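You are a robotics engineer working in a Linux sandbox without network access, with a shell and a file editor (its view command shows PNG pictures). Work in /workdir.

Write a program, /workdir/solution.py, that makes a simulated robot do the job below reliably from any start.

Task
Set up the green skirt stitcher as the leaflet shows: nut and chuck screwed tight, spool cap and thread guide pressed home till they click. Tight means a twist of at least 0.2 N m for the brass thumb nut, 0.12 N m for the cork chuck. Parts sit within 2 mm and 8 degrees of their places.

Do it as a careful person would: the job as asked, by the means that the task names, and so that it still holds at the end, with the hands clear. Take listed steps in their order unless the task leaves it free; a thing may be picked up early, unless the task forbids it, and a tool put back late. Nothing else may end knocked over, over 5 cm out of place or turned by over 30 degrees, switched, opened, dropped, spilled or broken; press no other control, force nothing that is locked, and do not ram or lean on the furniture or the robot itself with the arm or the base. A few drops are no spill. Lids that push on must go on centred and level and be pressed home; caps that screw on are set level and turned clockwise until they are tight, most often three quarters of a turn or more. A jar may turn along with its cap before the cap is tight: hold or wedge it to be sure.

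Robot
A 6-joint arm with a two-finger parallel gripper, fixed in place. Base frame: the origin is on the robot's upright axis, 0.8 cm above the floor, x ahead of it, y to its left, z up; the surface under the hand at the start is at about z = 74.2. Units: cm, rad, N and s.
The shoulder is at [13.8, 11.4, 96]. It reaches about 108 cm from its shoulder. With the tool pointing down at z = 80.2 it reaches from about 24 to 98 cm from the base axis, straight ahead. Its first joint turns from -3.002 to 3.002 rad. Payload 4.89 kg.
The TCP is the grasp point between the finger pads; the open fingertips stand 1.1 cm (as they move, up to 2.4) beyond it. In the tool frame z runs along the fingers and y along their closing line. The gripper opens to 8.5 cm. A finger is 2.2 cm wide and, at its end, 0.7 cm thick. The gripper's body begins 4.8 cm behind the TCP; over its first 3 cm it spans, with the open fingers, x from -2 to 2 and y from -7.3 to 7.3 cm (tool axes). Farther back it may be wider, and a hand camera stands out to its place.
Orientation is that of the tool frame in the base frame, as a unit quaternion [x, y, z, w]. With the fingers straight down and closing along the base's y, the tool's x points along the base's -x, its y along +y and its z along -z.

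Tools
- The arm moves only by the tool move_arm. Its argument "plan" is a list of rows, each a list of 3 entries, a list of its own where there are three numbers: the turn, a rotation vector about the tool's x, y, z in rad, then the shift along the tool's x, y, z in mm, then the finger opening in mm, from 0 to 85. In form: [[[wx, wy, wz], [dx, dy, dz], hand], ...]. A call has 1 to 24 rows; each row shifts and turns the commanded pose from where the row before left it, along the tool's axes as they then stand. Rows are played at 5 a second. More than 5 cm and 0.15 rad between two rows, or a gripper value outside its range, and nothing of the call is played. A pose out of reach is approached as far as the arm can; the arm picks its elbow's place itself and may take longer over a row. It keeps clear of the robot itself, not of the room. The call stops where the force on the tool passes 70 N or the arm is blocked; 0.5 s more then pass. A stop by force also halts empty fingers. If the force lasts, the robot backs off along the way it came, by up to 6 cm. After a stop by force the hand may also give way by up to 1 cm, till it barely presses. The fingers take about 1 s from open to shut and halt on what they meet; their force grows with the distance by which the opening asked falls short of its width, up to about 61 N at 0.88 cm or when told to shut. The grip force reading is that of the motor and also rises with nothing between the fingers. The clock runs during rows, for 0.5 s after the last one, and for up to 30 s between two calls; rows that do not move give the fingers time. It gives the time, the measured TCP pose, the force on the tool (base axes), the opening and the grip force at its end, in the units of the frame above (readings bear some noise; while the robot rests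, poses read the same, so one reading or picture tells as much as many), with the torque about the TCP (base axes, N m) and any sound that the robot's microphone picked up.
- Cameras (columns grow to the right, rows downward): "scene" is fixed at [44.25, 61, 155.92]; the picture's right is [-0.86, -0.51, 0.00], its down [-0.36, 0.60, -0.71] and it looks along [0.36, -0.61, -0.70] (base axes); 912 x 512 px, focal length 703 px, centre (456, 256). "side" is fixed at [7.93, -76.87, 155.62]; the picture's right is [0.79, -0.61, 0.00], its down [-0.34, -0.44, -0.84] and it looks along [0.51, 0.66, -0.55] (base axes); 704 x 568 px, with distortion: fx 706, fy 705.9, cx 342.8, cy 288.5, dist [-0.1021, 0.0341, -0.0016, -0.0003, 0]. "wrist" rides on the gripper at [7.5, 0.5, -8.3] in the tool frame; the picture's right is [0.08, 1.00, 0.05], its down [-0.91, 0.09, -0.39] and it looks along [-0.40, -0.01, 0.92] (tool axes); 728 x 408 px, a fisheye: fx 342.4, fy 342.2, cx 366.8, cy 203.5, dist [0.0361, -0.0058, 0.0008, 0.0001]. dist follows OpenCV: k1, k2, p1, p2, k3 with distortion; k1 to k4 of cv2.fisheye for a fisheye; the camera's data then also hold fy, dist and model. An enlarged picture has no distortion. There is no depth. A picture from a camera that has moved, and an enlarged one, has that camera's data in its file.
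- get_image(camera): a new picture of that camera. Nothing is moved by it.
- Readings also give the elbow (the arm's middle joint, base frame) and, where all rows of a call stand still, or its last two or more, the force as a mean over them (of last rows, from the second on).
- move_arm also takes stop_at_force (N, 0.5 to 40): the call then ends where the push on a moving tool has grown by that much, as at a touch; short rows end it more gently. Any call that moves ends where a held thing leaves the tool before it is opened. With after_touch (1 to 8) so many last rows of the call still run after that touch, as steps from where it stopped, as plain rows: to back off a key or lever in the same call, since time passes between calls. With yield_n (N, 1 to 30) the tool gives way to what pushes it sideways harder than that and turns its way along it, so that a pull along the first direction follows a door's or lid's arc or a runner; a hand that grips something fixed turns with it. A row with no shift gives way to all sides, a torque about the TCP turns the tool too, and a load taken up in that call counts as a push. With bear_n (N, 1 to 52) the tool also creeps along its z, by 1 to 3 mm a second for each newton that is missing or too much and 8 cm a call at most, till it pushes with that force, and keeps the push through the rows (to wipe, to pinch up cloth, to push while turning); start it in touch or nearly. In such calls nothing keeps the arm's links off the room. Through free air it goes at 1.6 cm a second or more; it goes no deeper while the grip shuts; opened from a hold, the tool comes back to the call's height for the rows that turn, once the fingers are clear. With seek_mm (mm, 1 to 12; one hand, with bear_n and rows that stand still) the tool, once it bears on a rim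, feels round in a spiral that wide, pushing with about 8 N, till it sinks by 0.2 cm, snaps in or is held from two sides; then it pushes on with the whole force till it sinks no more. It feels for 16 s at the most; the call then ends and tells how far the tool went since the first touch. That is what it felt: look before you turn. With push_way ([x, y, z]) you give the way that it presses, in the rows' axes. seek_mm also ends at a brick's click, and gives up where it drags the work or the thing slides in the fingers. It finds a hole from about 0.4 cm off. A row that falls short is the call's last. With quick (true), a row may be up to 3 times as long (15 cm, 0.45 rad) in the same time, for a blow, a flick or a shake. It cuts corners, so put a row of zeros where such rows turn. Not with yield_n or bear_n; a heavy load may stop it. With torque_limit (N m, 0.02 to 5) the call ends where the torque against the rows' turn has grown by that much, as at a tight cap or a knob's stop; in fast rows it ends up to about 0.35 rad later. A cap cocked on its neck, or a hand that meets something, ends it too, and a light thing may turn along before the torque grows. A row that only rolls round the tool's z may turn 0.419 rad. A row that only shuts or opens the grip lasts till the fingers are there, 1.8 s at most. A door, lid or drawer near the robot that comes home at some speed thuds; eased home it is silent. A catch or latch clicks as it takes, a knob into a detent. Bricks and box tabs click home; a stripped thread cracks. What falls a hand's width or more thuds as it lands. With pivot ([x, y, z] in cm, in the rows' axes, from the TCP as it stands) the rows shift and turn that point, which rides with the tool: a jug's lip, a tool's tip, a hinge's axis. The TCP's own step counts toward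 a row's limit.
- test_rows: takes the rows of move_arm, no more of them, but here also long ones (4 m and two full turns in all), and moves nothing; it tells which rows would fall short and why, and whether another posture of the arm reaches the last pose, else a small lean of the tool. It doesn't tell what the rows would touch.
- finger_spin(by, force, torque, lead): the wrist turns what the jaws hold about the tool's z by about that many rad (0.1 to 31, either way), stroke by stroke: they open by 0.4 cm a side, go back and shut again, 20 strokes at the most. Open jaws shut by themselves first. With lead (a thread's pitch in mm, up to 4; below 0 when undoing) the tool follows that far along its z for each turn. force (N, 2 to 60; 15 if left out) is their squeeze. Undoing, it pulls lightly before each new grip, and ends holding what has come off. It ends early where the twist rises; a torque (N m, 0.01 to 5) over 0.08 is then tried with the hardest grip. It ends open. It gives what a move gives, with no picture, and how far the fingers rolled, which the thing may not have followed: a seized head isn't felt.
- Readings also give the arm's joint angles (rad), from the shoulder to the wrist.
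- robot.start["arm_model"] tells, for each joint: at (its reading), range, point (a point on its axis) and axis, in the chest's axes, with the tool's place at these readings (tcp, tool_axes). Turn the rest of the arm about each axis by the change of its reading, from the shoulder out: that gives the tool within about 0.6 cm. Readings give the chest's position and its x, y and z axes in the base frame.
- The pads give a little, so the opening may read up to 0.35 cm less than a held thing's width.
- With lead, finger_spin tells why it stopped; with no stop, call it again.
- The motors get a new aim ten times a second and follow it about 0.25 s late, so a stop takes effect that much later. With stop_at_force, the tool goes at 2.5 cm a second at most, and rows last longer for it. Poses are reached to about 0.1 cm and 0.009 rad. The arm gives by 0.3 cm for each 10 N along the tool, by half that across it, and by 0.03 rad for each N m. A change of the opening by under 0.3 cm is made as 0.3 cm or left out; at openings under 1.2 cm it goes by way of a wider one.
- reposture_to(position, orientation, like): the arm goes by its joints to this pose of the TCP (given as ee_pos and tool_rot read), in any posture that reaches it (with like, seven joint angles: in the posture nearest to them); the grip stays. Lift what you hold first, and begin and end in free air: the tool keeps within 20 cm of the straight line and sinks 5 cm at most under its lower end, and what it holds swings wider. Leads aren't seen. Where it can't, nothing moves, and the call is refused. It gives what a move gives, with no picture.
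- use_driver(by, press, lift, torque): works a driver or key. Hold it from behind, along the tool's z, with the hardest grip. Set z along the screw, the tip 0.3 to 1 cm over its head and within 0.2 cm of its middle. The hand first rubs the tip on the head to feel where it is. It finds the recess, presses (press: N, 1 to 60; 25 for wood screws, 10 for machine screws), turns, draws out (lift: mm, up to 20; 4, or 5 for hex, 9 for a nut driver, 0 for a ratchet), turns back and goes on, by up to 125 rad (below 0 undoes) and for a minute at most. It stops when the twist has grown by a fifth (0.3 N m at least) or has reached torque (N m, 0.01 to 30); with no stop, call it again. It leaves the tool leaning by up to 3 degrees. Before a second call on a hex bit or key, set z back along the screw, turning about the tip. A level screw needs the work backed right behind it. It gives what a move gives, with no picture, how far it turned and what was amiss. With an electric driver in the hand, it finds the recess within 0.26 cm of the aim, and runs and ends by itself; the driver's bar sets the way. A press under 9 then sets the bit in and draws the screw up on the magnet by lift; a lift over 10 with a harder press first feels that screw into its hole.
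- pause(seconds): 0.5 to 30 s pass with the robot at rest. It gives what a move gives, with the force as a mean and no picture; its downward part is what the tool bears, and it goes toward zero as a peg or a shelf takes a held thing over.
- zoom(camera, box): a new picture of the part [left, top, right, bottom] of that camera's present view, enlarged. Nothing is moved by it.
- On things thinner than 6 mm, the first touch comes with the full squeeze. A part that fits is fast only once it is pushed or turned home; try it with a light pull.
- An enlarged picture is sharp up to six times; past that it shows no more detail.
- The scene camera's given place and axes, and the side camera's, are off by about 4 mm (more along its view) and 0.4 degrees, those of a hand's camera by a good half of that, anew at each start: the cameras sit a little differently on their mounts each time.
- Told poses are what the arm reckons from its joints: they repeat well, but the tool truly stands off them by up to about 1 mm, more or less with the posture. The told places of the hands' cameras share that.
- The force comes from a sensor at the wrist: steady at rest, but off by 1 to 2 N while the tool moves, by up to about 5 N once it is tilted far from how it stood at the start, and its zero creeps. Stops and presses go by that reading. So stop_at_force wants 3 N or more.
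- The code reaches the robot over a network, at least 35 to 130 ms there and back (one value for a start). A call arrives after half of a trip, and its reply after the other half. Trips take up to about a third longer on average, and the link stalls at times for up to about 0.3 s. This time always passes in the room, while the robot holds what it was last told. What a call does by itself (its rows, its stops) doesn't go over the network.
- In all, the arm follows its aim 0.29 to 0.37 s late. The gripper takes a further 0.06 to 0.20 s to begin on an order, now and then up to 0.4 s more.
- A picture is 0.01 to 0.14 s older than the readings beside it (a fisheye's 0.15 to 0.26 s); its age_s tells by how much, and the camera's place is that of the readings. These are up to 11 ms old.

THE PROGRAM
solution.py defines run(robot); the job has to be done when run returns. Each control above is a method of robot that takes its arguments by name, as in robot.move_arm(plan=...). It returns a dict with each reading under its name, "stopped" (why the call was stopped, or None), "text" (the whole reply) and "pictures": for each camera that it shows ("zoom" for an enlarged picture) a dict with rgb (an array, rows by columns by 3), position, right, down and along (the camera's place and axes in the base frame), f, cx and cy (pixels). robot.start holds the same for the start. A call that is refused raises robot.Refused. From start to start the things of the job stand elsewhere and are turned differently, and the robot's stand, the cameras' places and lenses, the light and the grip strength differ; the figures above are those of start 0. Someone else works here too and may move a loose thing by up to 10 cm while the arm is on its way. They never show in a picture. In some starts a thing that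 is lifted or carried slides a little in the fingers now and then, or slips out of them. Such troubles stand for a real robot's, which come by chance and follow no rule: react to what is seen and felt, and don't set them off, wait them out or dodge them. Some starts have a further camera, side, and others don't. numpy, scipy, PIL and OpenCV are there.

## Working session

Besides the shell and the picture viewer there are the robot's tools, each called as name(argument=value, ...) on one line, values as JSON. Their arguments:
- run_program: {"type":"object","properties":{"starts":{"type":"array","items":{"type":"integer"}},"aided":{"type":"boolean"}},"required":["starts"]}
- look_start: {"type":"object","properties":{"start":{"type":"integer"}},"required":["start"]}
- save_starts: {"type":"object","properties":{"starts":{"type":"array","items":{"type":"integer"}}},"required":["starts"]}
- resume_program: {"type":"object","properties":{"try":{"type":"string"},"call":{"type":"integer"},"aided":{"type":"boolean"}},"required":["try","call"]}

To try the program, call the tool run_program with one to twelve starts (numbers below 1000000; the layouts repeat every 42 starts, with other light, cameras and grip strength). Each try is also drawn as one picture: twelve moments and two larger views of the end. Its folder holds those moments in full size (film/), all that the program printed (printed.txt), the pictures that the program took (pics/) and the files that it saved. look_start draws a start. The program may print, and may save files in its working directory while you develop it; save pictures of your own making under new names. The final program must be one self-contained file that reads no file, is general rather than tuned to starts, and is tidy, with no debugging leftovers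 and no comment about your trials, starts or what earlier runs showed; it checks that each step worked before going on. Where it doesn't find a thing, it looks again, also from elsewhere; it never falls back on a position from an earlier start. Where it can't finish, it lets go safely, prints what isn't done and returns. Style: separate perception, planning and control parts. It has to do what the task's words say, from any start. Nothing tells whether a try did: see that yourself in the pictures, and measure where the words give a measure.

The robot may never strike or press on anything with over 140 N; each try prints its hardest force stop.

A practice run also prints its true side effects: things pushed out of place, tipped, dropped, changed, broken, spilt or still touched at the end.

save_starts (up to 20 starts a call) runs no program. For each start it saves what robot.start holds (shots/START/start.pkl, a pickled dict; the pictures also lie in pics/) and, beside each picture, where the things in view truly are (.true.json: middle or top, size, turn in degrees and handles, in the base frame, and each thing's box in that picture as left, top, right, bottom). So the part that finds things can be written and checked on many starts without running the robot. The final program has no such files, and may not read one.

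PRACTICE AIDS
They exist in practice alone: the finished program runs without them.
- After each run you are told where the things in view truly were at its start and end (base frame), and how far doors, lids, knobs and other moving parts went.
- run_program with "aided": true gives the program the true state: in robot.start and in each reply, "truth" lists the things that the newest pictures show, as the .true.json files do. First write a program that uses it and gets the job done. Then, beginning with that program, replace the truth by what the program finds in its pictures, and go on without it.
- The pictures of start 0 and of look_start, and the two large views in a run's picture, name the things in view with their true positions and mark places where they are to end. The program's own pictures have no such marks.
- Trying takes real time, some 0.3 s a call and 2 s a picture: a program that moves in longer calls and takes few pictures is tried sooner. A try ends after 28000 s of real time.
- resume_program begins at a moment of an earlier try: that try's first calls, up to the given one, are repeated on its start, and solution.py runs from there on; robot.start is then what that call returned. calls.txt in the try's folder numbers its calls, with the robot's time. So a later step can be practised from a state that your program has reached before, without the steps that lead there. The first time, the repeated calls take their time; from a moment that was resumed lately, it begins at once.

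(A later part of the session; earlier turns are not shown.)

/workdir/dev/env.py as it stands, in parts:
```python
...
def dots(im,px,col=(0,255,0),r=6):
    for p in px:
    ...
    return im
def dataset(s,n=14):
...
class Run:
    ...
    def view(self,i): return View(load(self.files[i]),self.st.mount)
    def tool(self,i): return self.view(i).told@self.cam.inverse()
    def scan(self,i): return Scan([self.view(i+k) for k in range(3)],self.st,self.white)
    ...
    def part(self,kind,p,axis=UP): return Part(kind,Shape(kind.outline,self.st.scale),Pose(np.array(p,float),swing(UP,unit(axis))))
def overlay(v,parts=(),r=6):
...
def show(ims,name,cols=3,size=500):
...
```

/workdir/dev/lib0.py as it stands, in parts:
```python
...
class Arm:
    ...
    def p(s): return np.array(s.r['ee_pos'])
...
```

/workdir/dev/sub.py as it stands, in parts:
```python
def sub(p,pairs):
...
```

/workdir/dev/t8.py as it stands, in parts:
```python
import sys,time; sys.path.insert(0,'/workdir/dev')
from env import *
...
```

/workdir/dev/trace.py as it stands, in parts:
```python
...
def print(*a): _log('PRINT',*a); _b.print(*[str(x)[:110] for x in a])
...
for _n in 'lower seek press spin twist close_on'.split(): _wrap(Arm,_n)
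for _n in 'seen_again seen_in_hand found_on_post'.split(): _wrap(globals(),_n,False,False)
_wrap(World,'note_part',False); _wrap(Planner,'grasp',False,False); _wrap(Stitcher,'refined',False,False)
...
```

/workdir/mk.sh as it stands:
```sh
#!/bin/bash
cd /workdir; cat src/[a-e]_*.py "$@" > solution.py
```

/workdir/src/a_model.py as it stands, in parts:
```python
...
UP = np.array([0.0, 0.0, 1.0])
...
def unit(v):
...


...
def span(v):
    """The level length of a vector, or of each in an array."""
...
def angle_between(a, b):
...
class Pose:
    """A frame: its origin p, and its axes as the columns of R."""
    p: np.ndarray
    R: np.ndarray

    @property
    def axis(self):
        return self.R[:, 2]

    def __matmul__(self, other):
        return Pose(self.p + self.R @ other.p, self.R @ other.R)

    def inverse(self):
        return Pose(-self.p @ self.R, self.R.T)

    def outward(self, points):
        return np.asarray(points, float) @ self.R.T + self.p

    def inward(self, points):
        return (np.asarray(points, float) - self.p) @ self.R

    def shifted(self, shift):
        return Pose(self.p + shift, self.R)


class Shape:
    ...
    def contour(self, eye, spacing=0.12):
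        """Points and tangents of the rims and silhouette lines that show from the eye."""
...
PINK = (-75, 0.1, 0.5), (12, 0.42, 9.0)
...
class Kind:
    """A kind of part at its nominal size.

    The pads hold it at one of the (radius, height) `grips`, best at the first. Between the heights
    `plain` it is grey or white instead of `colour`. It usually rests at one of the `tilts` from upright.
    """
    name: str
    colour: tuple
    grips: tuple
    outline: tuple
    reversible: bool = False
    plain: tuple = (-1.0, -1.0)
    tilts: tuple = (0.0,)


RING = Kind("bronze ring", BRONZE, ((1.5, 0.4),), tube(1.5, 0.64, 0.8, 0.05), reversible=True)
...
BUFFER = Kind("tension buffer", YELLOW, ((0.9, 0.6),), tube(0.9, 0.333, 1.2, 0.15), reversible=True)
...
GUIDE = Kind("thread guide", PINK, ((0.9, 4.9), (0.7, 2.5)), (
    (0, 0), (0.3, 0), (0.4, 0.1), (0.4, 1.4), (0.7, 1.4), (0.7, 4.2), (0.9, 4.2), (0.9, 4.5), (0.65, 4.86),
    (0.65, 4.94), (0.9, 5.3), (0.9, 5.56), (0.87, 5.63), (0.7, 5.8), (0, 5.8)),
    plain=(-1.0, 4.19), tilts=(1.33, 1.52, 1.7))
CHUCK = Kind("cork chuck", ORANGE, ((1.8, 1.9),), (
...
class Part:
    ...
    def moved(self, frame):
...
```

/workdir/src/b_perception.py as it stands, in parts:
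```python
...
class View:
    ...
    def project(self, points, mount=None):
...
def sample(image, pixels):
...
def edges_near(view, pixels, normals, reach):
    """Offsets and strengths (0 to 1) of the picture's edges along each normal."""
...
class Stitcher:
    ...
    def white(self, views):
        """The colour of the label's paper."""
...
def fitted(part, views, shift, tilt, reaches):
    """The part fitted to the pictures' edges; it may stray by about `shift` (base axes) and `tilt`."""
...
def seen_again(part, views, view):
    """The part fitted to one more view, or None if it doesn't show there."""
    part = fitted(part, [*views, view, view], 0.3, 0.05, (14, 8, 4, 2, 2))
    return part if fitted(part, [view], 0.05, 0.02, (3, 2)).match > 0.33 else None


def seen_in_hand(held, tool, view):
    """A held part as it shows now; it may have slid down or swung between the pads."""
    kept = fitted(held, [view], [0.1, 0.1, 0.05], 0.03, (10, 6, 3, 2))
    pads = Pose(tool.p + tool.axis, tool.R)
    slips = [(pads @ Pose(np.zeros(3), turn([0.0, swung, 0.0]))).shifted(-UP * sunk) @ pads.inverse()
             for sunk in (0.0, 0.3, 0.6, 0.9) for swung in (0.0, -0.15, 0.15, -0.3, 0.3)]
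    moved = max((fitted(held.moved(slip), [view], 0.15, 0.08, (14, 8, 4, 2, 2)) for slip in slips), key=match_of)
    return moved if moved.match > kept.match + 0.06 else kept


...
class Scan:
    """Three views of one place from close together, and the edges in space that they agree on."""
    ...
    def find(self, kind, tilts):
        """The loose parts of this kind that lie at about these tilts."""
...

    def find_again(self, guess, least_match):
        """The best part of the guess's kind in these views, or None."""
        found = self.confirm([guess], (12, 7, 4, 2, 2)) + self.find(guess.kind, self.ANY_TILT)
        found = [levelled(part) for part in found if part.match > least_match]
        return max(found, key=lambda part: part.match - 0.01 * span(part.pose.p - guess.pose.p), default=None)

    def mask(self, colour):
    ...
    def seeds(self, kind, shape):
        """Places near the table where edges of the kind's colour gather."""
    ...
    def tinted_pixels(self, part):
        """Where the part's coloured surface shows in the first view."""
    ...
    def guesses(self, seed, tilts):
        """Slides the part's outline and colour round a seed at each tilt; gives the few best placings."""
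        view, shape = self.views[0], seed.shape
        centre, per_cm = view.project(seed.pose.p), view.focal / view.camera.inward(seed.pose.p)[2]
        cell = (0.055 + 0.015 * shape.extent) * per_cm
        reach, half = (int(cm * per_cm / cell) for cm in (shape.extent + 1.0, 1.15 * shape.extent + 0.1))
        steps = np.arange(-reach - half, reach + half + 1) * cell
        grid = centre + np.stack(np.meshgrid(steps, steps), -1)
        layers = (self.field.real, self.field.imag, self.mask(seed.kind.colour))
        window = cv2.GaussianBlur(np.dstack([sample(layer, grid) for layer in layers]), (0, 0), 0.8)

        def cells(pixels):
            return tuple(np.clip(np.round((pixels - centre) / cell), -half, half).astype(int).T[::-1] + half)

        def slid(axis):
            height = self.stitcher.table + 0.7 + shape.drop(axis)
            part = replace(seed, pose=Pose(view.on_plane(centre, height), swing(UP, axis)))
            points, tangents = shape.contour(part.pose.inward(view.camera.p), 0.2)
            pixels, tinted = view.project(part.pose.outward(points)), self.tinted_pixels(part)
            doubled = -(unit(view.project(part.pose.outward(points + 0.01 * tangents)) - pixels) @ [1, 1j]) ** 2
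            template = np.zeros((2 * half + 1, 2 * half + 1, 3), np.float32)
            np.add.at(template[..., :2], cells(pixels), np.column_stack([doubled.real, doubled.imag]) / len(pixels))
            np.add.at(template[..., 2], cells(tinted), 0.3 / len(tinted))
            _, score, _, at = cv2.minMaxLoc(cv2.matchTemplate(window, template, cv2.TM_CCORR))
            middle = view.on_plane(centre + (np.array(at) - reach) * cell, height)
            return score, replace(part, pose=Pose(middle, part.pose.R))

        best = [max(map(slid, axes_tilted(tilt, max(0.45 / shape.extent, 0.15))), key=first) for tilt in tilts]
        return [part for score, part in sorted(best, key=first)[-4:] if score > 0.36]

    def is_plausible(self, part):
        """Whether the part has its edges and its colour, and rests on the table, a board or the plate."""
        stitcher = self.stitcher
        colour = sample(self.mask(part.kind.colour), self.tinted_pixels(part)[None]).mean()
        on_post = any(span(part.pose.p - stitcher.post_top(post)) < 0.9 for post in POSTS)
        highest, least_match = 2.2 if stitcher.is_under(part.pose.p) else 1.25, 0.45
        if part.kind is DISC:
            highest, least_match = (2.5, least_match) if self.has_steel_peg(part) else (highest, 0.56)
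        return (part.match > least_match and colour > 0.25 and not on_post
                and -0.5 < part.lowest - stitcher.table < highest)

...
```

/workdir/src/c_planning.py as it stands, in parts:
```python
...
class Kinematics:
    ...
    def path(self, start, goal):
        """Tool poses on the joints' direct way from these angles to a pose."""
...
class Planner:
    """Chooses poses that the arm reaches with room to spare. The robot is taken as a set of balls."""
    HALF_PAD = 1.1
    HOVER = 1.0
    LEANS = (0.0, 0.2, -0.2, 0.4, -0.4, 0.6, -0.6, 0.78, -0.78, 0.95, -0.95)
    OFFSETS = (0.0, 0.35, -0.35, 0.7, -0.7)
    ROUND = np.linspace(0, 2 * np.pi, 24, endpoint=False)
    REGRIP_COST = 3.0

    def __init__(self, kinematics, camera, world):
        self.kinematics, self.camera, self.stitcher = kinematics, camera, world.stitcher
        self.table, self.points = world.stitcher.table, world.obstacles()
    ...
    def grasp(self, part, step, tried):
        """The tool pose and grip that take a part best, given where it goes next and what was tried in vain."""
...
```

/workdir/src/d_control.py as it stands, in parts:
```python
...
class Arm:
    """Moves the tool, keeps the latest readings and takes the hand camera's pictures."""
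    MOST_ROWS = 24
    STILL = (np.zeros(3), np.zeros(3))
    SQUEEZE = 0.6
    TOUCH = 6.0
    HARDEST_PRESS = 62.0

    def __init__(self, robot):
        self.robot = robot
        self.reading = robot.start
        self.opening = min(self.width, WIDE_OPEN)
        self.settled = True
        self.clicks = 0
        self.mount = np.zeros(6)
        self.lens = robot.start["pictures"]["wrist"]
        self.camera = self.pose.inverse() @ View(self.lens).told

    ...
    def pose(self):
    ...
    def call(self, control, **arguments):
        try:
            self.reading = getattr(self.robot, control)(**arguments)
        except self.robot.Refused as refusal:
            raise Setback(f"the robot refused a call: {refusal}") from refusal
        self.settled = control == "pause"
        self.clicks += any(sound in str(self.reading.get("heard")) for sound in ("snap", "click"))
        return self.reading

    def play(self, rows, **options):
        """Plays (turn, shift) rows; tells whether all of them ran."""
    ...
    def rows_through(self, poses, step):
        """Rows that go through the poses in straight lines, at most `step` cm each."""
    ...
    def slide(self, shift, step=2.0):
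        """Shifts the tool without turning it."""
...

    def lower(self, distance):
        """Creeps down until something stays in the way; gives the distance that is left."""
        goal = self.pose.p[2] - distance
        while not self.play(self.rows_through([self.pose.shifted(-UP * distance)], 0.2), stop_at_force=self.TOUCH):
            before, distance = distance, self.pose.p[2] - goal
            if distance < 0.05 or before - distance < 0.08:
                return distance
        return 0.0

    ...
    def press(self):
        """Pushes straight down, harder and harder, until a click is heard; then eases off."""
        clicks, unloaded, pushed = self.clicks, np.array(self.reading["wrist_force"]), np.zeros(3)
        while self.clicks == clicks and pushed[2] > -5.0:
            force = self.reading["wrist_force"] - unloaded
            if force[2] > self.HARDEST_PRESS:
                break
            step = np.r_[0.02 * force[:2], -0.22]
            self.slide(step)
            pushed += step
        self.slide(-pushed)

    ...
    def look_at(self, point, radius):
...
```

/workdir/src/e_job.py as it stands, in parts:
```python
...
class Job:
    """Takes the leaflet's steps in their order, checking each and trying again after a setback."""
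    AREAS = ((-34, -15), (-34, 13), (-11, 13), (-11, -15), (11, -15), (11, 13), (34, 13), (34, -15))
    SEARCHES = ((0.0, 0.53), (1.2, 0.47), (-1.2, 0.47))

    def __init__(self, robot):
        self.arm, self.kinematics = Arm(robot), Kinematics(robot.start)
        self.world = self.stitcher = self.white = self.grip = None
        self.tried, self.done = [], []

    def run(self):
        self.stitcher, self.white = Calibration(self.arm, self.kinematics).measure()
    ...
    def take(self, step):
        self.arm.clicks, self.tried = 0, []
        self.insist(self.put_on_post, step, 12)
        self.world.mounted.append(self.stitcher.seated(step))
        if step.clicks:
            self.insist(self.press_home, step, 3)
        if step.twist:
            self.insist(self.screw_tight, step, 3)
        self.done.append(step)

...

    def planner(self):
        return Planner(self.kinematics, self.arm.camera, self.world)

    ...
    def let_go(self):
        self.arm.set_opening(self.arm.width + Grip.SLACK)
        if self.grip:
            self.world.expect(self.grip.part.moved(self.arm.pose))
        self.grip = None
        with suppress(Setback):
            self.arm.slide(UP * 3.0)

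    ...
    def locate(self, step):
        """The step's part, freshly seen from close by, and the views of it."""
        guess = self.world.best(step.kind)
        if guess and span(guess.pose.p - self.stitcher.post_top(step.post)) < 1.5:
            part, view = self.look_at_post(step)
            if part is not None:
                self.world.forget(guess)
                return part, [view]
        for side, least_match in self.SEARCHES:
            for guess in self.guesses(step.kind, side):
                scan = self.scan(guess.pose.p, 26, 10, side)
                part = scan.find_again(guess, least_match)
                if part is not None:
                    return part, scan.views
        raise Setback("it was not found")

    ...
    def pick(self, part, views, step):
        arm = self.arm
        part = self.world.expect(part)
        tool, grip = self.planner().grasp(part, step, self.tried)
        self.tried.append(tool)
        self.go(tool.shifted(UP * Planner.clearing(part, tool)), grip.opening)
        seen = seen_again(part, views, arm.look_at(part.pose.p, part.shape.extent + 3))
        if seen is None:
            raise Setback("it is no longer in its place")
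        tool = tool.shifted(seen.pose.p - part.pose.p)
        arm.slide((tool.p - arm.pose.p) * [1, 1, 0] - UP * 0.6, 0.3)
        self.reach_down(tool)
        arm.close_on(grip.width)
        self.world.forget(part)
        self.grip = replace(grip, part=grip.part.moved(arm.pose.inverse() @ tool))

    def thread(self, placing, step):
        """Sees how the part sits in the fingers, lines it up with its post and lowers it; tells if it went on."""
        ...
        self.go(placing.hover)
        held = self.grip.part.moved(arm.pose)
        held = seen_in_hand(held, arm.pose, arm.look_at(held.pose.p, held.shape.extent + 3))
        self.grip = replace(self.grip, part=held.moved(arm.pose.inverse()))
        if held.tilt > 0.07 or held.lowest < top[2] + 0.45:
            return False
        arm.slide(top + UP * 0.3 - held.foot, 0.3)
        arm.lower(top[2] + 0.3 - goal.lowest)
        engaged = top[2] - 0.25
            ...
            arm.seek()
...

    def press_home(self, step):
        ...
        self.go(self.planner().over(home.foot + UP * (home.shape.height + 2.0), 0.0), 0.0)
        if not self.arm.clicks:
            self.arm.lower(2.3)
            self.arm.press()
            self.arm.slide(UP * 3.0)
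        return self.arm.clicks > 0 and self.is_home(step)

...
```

```bash
cd /workdir; L=runs/016_start14/log.txt; awk '$1>=335 && $1<=375' $L | grep -v pic | cut -c1-170 | head -24; echo; awk '$1>=530 && $1<=860' $L | grep -E "locate|grasp|note_part|free|lower|again|pic (7[89]|8[0-6])$" | cut -c1-190 | head -40; grep -h "seen_in_hand" runs/016_start14/log.txt runs/016_start5/log.txt | cut -c28-170
```

```text
 363   < locate (<wheel [74.82 45.59 76.83] ax[0. 0. 1.] m0.60 ERR[ 0.02 -0.01  0.03] tilt 0/0>, (View, View, View))
 363   = grasp  -> (Pose([74.82 45.59 79.28] z[ 0.  0. -1.] x[-0.91 -0.41  0.  ]), Grip(<wheel [0.   0.   2.45] ax[-0. -0. -1.] m1.00> w2.80))

 532    . pic 78
 537   < locate (<guide [87.18 21.24 76.09] ax[0.89 0.45 0.07] m0.58 ERR[-0.02  0.04 -0.01] tilt 86/87>, (View, View, View))
 539   = grasp  -> (Pose([86.83 21.06 77.8 ] z[ 0.  0. -1.] x[-0.89 -0.45  0.  ]), Grip(<guide [-0.4  0.   1.7] ax[-1.    0.   -0.07] m1.00> w1.41))
 546   . pic 79
 546   = seen_again  -> <guide [87.18 21.24 76.1 ] ax[0.89 0.45 0.07] m0.63 ERR[-0.02  0.04  0.  ] tilt 86/87>
 547   > lower 2.10
 548   < lower 0.00
 550   > free_hand 
 556    > lower 3.32
 560    < lower 0.00
 562   > locate thread guide
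 565    . pic 80
 567    . pic 81
 569    . pic 82
 574     . pic 83
 577     . pic 84
 579     . pic 85
 586     . pic 86
 594     = note_part <guide [48.06 58.3  76.09] ax[0.7  0.7  0.12] m0.53 ERR[ 0.06  0.1  -0.01] tilt 83/87> -> None
 827     = note_part <guide [48.06 58.22 76.27] ax[0.69 0.72 0.04] m0.55 ERR[0.06 0.02 0.17] tilt 88/87> -> None
 837   < locate (<guide [48.05 58.26 76.16] ax[0.7  0.71 0.06] m0.57 ERR[0.05 0.06 0.06] tilt 86/87>, (View, View, View))
 838   = grasp  -> (Pose([49.97 60.2  78.05] z[-0.4  -0.4  -0.83] x[-0.58 -0.59  0.56]), Grip(<guide [ 1.19 -0.    3.11] ax[-0.79 -0.   -0.62] m1.00> w1.81))
 843   = seen_again  -> <guide [48.06 58.25 76.18] ax[0.7  0.71 0.07] m0.61 ERR[0.06 0.05 0.08] tilt 86/87>
 844   > lower 1.95
 846   < lower 0.00
<ring [67.32 17.24 83.2 ] ax[-0.   -0.01  1.  ] m0.73 ERR[ 0.02  0.04 -0.  ] tilt 0/0>
<pillar [68.4  30.47 85.64] ax[-0.    0.01  1.  ] m0.56 ERR[-0.   -0.03 -0.06] tilt 1/0>
<seat [68.86 37.34 85.87] ax[-0.  0.  1.] m0.72 ERR[ 0.06 -0.06 -0.03] tilt 0/0>
<wheel [67.27 17.31 83.56] ax[ 0. -0.  1.] m0.58 ERR[ 0.07  0.01 -0.04] tilt 0/0>
<wheel [67.24 17.17 84.36] ax[0. 0. 1.] m0.58 ERR[ 0.04 -0.03 -0.04] tilt 0/0>
<disc [68.29 30.41 84.18] ax[ 0.03 -0.04  1.  ] m0.71 ERR[-0.01  0.01  0.08] tilt 3/3>
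<spool [68.82 37.35 88.18] ax[-0. -0.  1.] m0.55 ERR[ 0.02  0.05 -0.12] tilt 0/0>
<disc [68.32 30.52 84.44] ax[ 0.01 -0.    1.  ] m0.74 ERR[ 0.02  0.02 -0.06] tilt 1/0>
<guide [69.68 24.51 82.47] ax[ 0. -0.  1.] m0.59 ERR[-0.02  0.01 -0.03] tilt 0/0>
<buffer [68.59 30.61 84.55] ax[-0.02 -0.02  1.  ] m0.44 ERR[ 0.19  0.11 -0.25] tilt 2/0>
<chuck [67.28 17.23 84.19] ax[ 0.01 -0.    1.  ] m0.58 ERR[-0.02  0.03 -0.01] tilt 0/0>
<nut [68.35 30.44 85.01] ax[ 0. -0.  1.] m0.68 ERR[0.05 0.04 0.01] tilt 0/0>
<cap [68.91 37.34 86.22] ax[0.01 0.01 1.  ] m0.69 ERR[0.01 0.04 0.02] tilt 1/0>
<ring [76.42 23.88 81.77] ax[-0.01 -0.    1.  ] m0.75 ERR[ 0.02  0.08 -0.03] tilt 0/0>
<pillar [74.88 36.37 83.98] ax[ 0.   -0.01  1.  ] m0.66 ERR[-0.02  0.07  0.08] tilt 0/0>
<seat [74.14 42.81 84.23] ax[-0. -0.  1.] m0.74 ERR[0.04 0.11 0.03] tilt 0/0>
<wheel [76.44 23.82 82.72] ax[-0.  0.  1.] m0.58 ERR[0.04 0.02 0.02] tilt 0/0>
<disc [74.93 36.33 82.78] ax[-0. -0.  1.] m0.68 ERR[-0.07  0.03  0.08] tilt 0/0>
<spool [74.18 42.81 86.41] ax[-0.01  0.    1.  ] m0.57 ERR[-0.02  0.11  0.01] tilt 0/0>
<disc [74.99 36.45 82.74] ax[-0.01  0.    1.  ] m0.69 ERR[-0.01  0.05  0.04] tilt 0/0>
<guide [77.31 31.18 80.81] ax[-0.01  0.    1.  ] m0.69 ERR[0.01 0.08 0.01] tilt 0/0>
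<buffer [74.9  36.32 83.18] ax[0.01 0.   1.  ] m0.38 ERR[0.   0.02 0.08] tilt 0/0>
<chuck [76.43 23.9  82.62] ax[-0. -0.  1.] m0.57 ERR[0.03 0.1  0.02] tilt 0/0>
<nut [75.04 36.36 83.31] ax[-0.02  0.01  1.  ] m0.56 ERR[-0.06 -0.04  0.01] tilt 2/2>
<cap [74.06 42.89 84.5 ] ax[0.01 0.   1.  ] m0.73 ERR[-0.04  0.09  0.1 ] tilt 1/0>
```

```bash
cd /workdir; export OMP_NUM_THREADS=1; python - <<'E'
import sys; sys.path.insert(0,'dev')
from env import *
R=Run(16,14); ims=[]
g=R.part(GUIDE,[48.05,58.25,76.12],[.7,.71,.06]); print(R.white,R.st.table)
for i in (80,83):
    sc=R.scan(i); f=fitted(g,sc.views,.6,.12,(12,7,4,2,2)); print('direct',f.pose.p,f.pose.axis,f.match,sc.is_plausible(f),sample(sc.mask(PINK),sc.tinted_pixels(f)[None]).mean(),np.percentile(sample(sc.hsv,sc.tinted_pixels(f)[None])[0],[10,50,90],axis=0).round(2).tolist(), list(sc.seeds(GUIDE,g.shape)))
    ims.append(overlay(sc.views[0],[f],3))
v=R.view(148); ims.append(overlay(v,[R.part(BUFFER,[68.59,30.61,84.55],[-.02,-.02,1])]))
R=Run(16,8)
ims.append(overlay(R.view(79),[])); ims.append(overlay(R.view(80),[]))
R=Run(15,19); ims.append(R.view(142).rgb)
show(ims,'g2')
E
```

```text
[252.02908 232.63492 223.3712 ] 75.33630132144519
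direct [48.05724547 58.27931504 76.05344187] [0.69866764 0.71209571 0.06916091] 0.4734005362584351 True 0.7485894 [[-34.64, 0.12, 0.69], [-8.21, 0.25, 0.97], [18.4, 0.35, 1.01]] [array([49.84301142, 59.96036227, 76.56785371])]
direct [48.18717278 58.29215565 75.79363675] [0.66214412 0.74354645 0.09329443] 0.339631194559628 False 0.8345151 [[-30.27, 0.13, 0.68], [-8.59, 0.24, 0.9], [11.17, 0.29, 1.01]] [array([49.26667988, 59.65340939, 76.64357092]), array([34.27600479, 67.48853714, 74.96416731])]
```

View /workdir/v/g2.png

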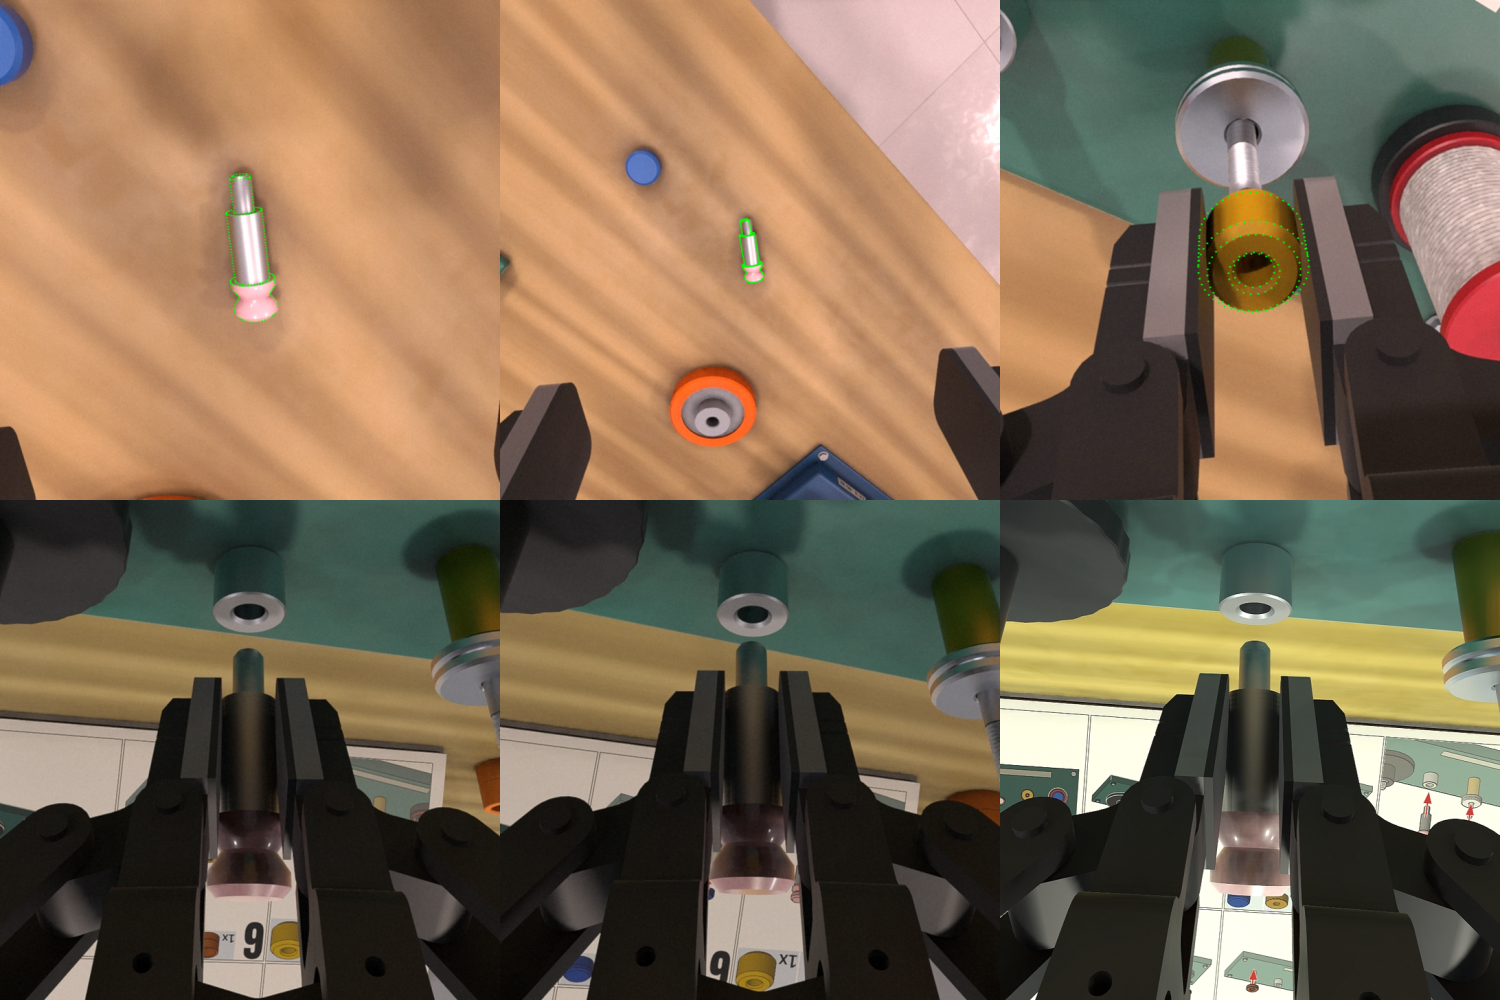

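```bash
cd /workdir; export OMP_NUM_THREADS=1; cat >> dev/env.py <<'E'
def matchmap(v,p,size=700,pad=1.25):
    pts,tg=p.shape.contour(p.pose.inward(v.camera.p)); px=v.project(p.pose.outward(pts)); n=unit((v.project(p.pose.outward(pts+.01*tg))-px)[:,::-1]*[-1,1])
    o,s=edges_near(v,px,n,4); m=(s*np.exp(-.5*o**2)).max(1); c=(px.max(0)+px.min(0))/2; h=np.ptp(px,axis=0).max()/2*pad; k=size/2/h
    im=cv2.warpAffine(v.rgb,np.array([[k,0,size/2-k*c[0]],[0,k,size/2-k*c[1]]]),(size,size),flags=cv2.INTER_CUBIC)
    for q,mm in zip(px,m): dots(im,[(q-c)*k+size/2],(0,255,0) if mm>.5 else (0,0,255) if mm>.2 else (255,0,0),12)
    return im
E
python - <<'E'
import sys; sys.path.insert(0,'dev')
from env import *
R=Run(16,14); ims=[]
g=R.part(GUIDE,[48.05,58.25,76.12],[.7,.71,.06])
sc=R.scan(80); f=fitted(g,sc.views,.6,.12,(12,7,4,2,2)); ims.append(matchmap(sc.views[0],f)); ims.append(matchmap(R.view(83),f))
v=R.view(148); b=fitted(R.part(BUFFER,[68.4,30.5,84.8]),[v],[.1,.1,.05],.03,(10,6,3,2)); print(b.pose.p,b.match); ims.append(matchmap(v,b))
v=R.view(147); b=fitted(R.part(BUFFER,[80.5,32.3,75.92]),[v],[.1,.1,.05],.03,(10,6,3,2)); print(b.pose.p,b.match); ims.append(matchmap(v,b))
v=R.view(79); b=fitted(R.part(GUIDE,[87.18,21.24,76.1],[.89,.45,.07]),[v],[.1,.1,.05],.03,(10,6,3,2)); print(b.pose.p,b.match); ims.append(matchmap(v,b))
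R=Run(16,8); v=R.view(79); T=R.tool(79)
import subprocess; print(subprocess.getoutput("grep -E 'in_hand.*guide|grasp.*guide' runs/016_start8/log.txt"))
b=fitted(R.part(GUIDE,[74.4,35.7,82.8]),[v],[.1,.1,.05],.01,(10,6,3,2)); print(b.pose.p,b.tilt,b.match); ims.append(matchmap(v,b))
show(ims,'g3',size=600)
E
```

```text
[68.41625611 30.50746257 84.78374766] 0.37320842361939843
[80.48998644 32.30028248 75.91223271] 0.7951696930787799
[87.17283598 21.24426993 76.10647198] 0.7203644553185936
 518   = grasp  -> (Pose([65.37  4.02 78.1 ] z[-0.01 -0.7  -0.71] x[-0.01 -0.71  0.7 ]), Grip(<guide [-0.63  0.    1.37] ax[-0.5  -0.   -0.87] m1.00> w1.46))
 539    = seen_in_hand  -> <guide [74.47 35.69 82.92] ax[-0.07 -0.04  1.  ] m0.46 ERR[-0.03 -0.01 -0.08] tilt 5/1>
 546    = seen_in_hand  -> <guide [74.43 35.69 82.83] ax[ 0. -0.  1.] m0.48 ERR[ 0.03 -0.11 -0.07] tilt 0/5>
[74.46374793 35.69932387 82.82129612] 0.005760537007302263 0.33370384327219166
```

View /workdir/v/g3.png

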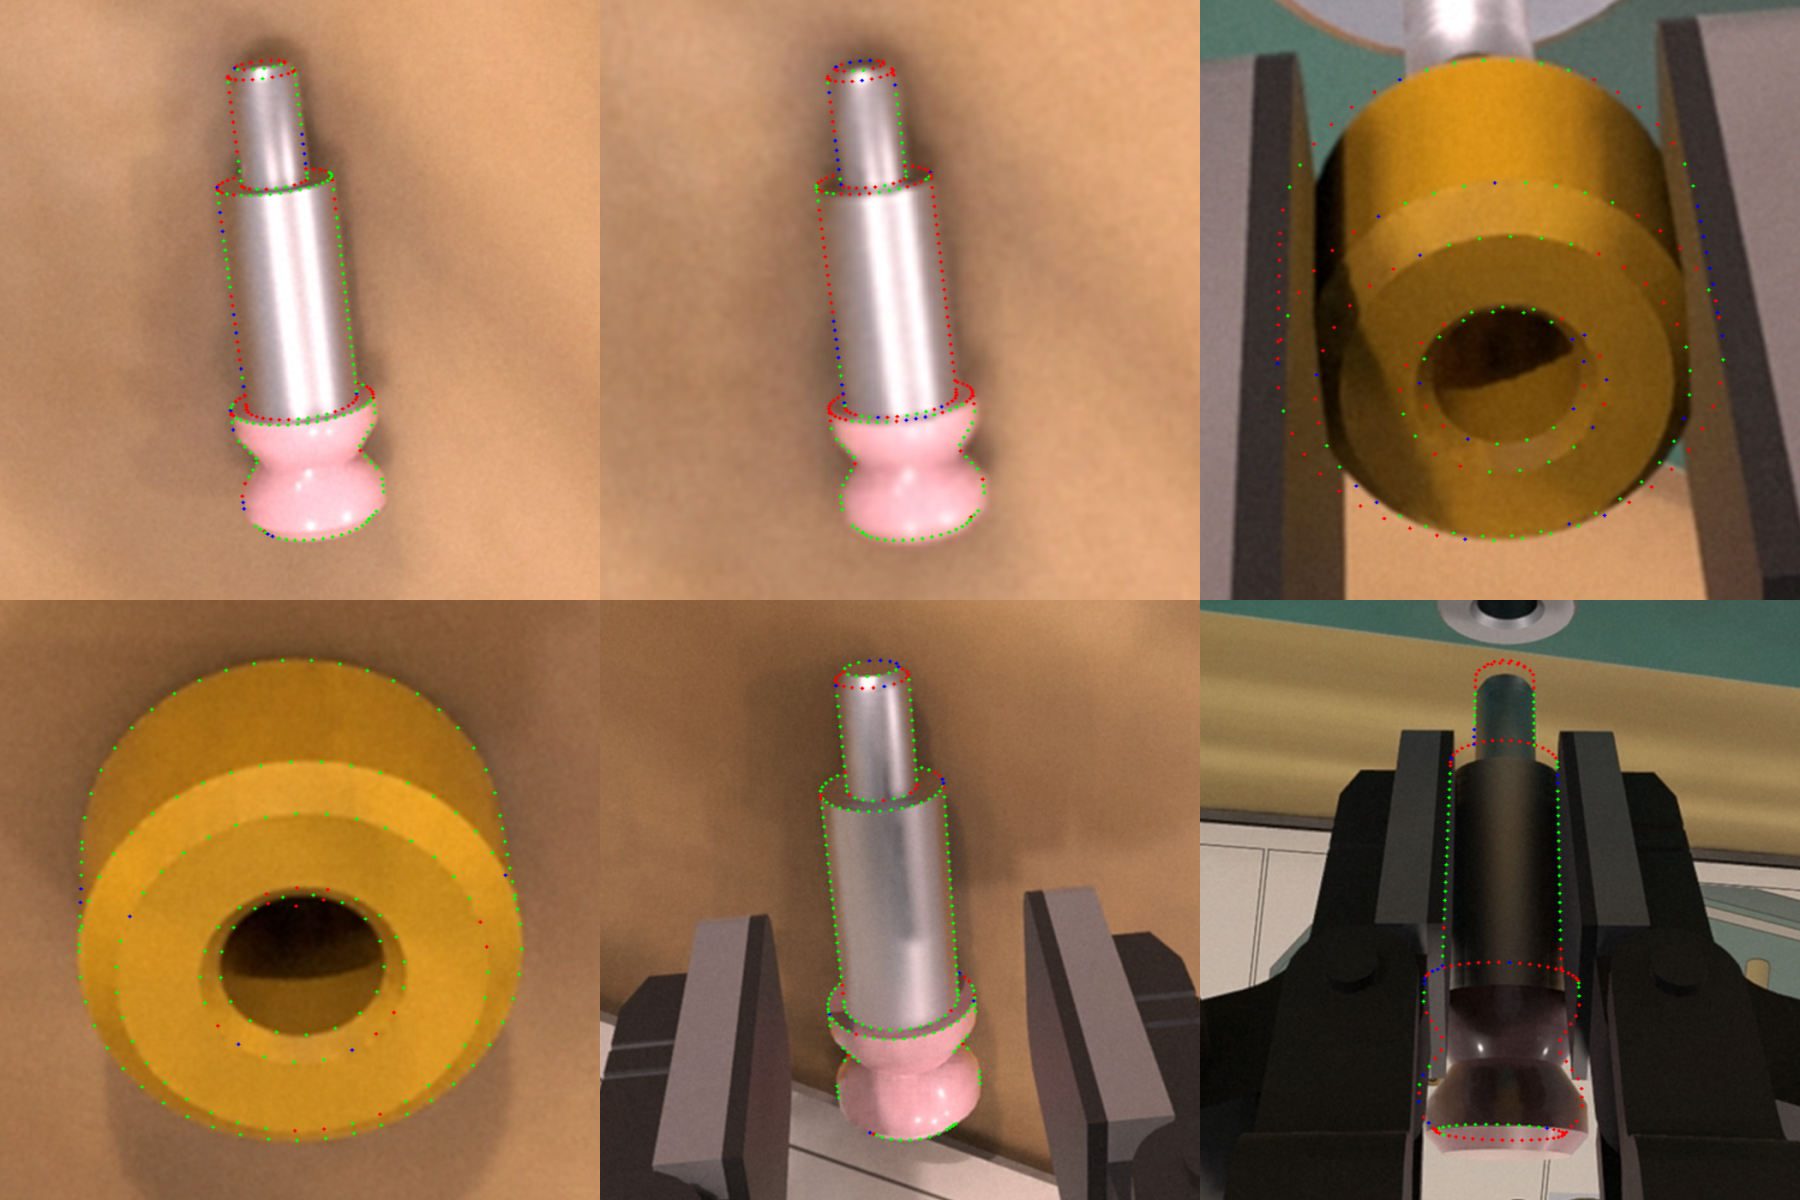

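```bash
cd /workdir; python - <<'E'
import sys; sys.path.insert(0,'dev')
from sub import sub
sub('src/a_model.py',[
("It usually rests at one of the `tilts` from upright.\n","It usually rests at one of the `tilts` from upright,\n    and at least the share `least_match` of its edges shows in a picture.\n"),
("    tilts: tuple = (0.0,)\n","    tilts: tuple = (0.0,)\n    least_match: float = 0.45\n"),
("tilts=(1.33, 1.52, 1.7))","tilts=(1.33, 1.52, 1.7), least_match=0.33)")])
sub('src/b_perception.py',[
("def find_again(self, guess, least_match):\n        \"\"\"The best part of the guess's kind in these views, or None.","def find_again(self, guess, margin):\n        \"\"\"The best part of the guess's kind in these views, if it matches with this margin."),
("if part.match > least_match]","if part.match > guess.kind.least_match + margin]"),
("if score > 0.36]","if score > 0.8 * seed.kind.least_match]"),
("else 1.25, 0.45","else 1.25, part.kind.least_match"),
("(3, 2)).match > 0.33","(3, 2)).match > 0.3"),
('''    kept = fitted(held, [view], [0.1, 0.1, 0.05], 0.03, (10, 6, 3, 2))
''','''    def merit(part):
        return part.match - 0.4 * span(part.pose.p - held.pose.p) - 0.6 * angle_between(part.pose.axis, held.pose.axis)

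    kept = fitted(held, [view], 0.06, 0.015, (18, 12, 6, 3, 2))
'''),
("for slip in slips), key=match_of)\n    return moved if moved.match > kept.match + 0.06 else kept","for slip in slips), key=merit)\n    return moved if merit(moved) > merit(kept) + 0.08 else kept"),
])
sub('src/c_planning.py',[("HOVER = 1.0","HOVER = 1.5")])
sub('src/d_control.py',[
('''    def lower(self, distance):
        """Creeps down until something stays in the way; gives the distance that is left."""
        goal = self.pose.p[2] - distance
        while not self.play(self.rows_through([self.pose.shifted(-UP * distance)], 0.2), stop_at_force=self.TOUCH):
''','''    def creep(self, shift):
        """Shifts the tool slowly; tells whether it got there without a touch."""
        return self.play(self.rows_through([self.pose.shifted(shift)], 0.22), stop_at_force=self.TOUCH)

    def lower(self, distance):
        """Creeps down until something stays in the way; gives the distance that is left."""
        goal = self.pose.p[2] - distance
        while not self.creep(-UP * distance):
'''),
('''until a click is heard; then eases off."""
        clicks, unloaded, pushed = self.clicks, np.array(self.reading["wrist_force"]), np.zeros(3)
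        while self.clicks == clicks and pushed[2] > -5.0:
            force = self.reading["wrist_force"] - unloaded
            if force[2] > self.HARDEST_PRESS:
''','''until a click has been heard; then eases off."""
        unloaded, pushed = np.array(self.reading["wrist_force"]), np.zeros(3)
        while pushed[2] > -5.0:
            force = self.reading["wrist_force"] - unloaded
            if force[2] > (self.LIGHTEST_PRESS if self.clicked else self.HARDEST_PRESS):
'''),
("    HARDEST_PRESS = 62.0","    LIGHTEST_PRESS, HARDEST_PRESS = 10.0, 58.0"),
("self.clicks = 0","self.clicked = False"),("self.clicks += any","self.clicked |= any"),
])
sub('src/e_job.py',[
("((0.0, 0.53), (1.2, 0.47), (-1.2, 0.47))","((0.0, 0.08), (1.2, 0.02), (-1.2, 0.02))"),
("for side, least_match in","for side, margin in"),("find_again(guess, least_match)","find_again(guess, margin)"),
("self.arm.clicks, self.tried = 0, []","self.arm.clicked, self.tried = False, []"),
('''        if not self.arm.clicks:
            self.arm.lower(2.3)
            self.arm.press()
            self.arm.slide(UP * 3.0)
        return self.arm.clicks > 0 and''','''        self.arm.lower(2.3)
        self.arm.press()
        self.arm.slide(UP * 3.0)
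        return self.arm.clicked and'''),
("arm.slide(top + UP * 0.3 - held.foot, 0.3)\n        arm.lower(top[2] + 0.3 - goal.lowest)","arm.creep(top + UP * 0.3 - held.foot)\n        arm.lower(self.held.lowest - goal.lowest)"),
("arm.slide((tool.p - arm.pose.p) * [1, 1, 0] - UP * 0.6, 0.3)","arm.creep((tool.p - arm.pose.p) * [1, 1, 0] - UP * 0.6)"),
("    def planner(self):",'''    @property
    def held(self):
        return self.grip.part.moved(self.arm.pose )

    def planner(self):'''),
('''        held = self.grip.part.moved(arm.pose)
        held = seen_in_hand(held, arm.pose, arm.look_at(held.pose.p, held.shape.extent + 3))
''','''        held = seen_in_hand(self.held, arm.pose, arm.look_at(self.held.pose.p, goal.shape.extent + 3))
''')])
s=open('src/e_job.py').read().replace("self.grip.part.moved(self.arm.pose)","self.held").replace("self.grip.part.moved(arm.pose)","self.held").replace("pose )","pose)"); open('src/e_job.py','w').write(s)
sub('dev/trace.py',[("for _n in 'seen_again","""_sih=seen_in_hand; _H=[]
def seen_in_hand(held,tool,view):
    _H.append(dict(pic=_S['pics']-1,kind=held.kind.name,p=held.pose.p,R=held.pose.R,truth=[t for t in _S['truth'] if t['name']==held.kind.name])); _pk.dump(_H,open('hand.pkl','wb'))
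    return _sih(held,tool,view)
for _n in 'seen_again""")])
E
cat > dev/t11.py <<'E'
import sys,time; sys.path.insert(0,'/workdir/dev')
from env import *
cv2.setNumThreads(1)
def one(a):
    n,s=a
    if n==14: L,st,cal,sur,clo=dataset(s); white=st.white(cal[:3]); scans=(Scan(v,st,white) for v in sur)
    else: R=Run(n,s); scans=(R.scan(i) for i in ([9+3*k for k in range(8)] if s!=14 else range(80,134,3)))
    print(n,s,[(i,p.pose.p.round(1).tolist(),round(p.tilt,2),round(p.match,2)) for i,sc in enumerate(scans) for p in sc.find(GUIDE,GUIDE.tilts)])
from multiprocessing import Pool
Pool(2).map(one,[(16,14),(15,19)]+[(14,s) for s in (0,3,5,8,13,14,15,18)],1)
E
export OMP_NUM_THREADS=1 OPENBLAS_NUM_THREADS=1 PYTHONUNBUFFERED=1;  time python dev/t11.py | sed 's/np.float64//g'
```

```text
15 19 [(2, [79.7, 17.6, 75.3], (1.53), (0.49)), (4, [79.7, 17.4, 75.4], (1.53), (0.43)), (5, [79.9, 17.5, 75.1], (1.51), (0.62))]
14 0 [(4, [81.6, -21.8, 75.8], (1.48), (0.63)), (5, [81.6, -21.8, 75.8], (1.5), (0.59)), (6, [81.6, -21.8, 75.9], (1.45), (0.55))]
16 14 [(0, [48.1, 58.3, 76.1], (1.51), (0.47)), (1, [47.9, 58.3, 76.3], (1.53), (0.39)), (2, [48.1, 58.3, 76.1], (1.45), (0.53)), (3, [48.1, 58.3, 76.1], (1.51), (0.5)), (4, [48.0, 58.3, 76.1], (1.49), (0.42)), (14, [48.1, 57.9, 76.5], (1.52), (0.34))]
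14 5 [(4, [66.9, -2.5, 75.0], (1.52), (0.49)), (7, [66.9, -2.5, 75.0], (1.48), (0.68))]
14 3 [(2, [44.3, 66.0, 76.3], (1.5), (0.77)), (3, [44.2, 66.0, 76.5], (1.55), (0.45)), (5, [44.4, 66.0, 76.2], (1.54), (0.61))]
14 8 [(4, [65.3, 3.5, 76.9], (1.35), (0.4)), (7, [65.3, 3.5, 76.7], (1.33), (0.55))]
14 13 [(5, [81.6, 73.0, 75.7], (1.5), (0.49)), (6, [81.8, 73.1, 75.5], (1.5), (0.61))]
14 15 [(4, [64.7, -12.5, 75.9], (1.5), (0.67)), (5, [64.8, -12.6, 75.9], (1.52), (0.52)), (6, [64.6, -12.5, 75.7], (1.49), (0.64)), (7, [64.7, -12.5, 75.8], (1.49), (0.62))]
14 14 [(2, [87.3, 21.3, 76.0], (1.43), (0.54)), (5, [87.1, 21.2, 76.3], (1.48), (0.44)), (5, [86.9, 21.3, 76.6], (1.5), (0.35))]
14 18 [(4, [69.9, 1.8, 74.7], (1.47), (0.55))]
real	3m2.550s
user	5m30.902s
sys	0m8.102s
```

```bash
cd /workdir; ./mk.sh dev/trace.py; python -m pyflakes solution.py 2>&1 | head
```

```text
python3.13: No module named pyflakes
```

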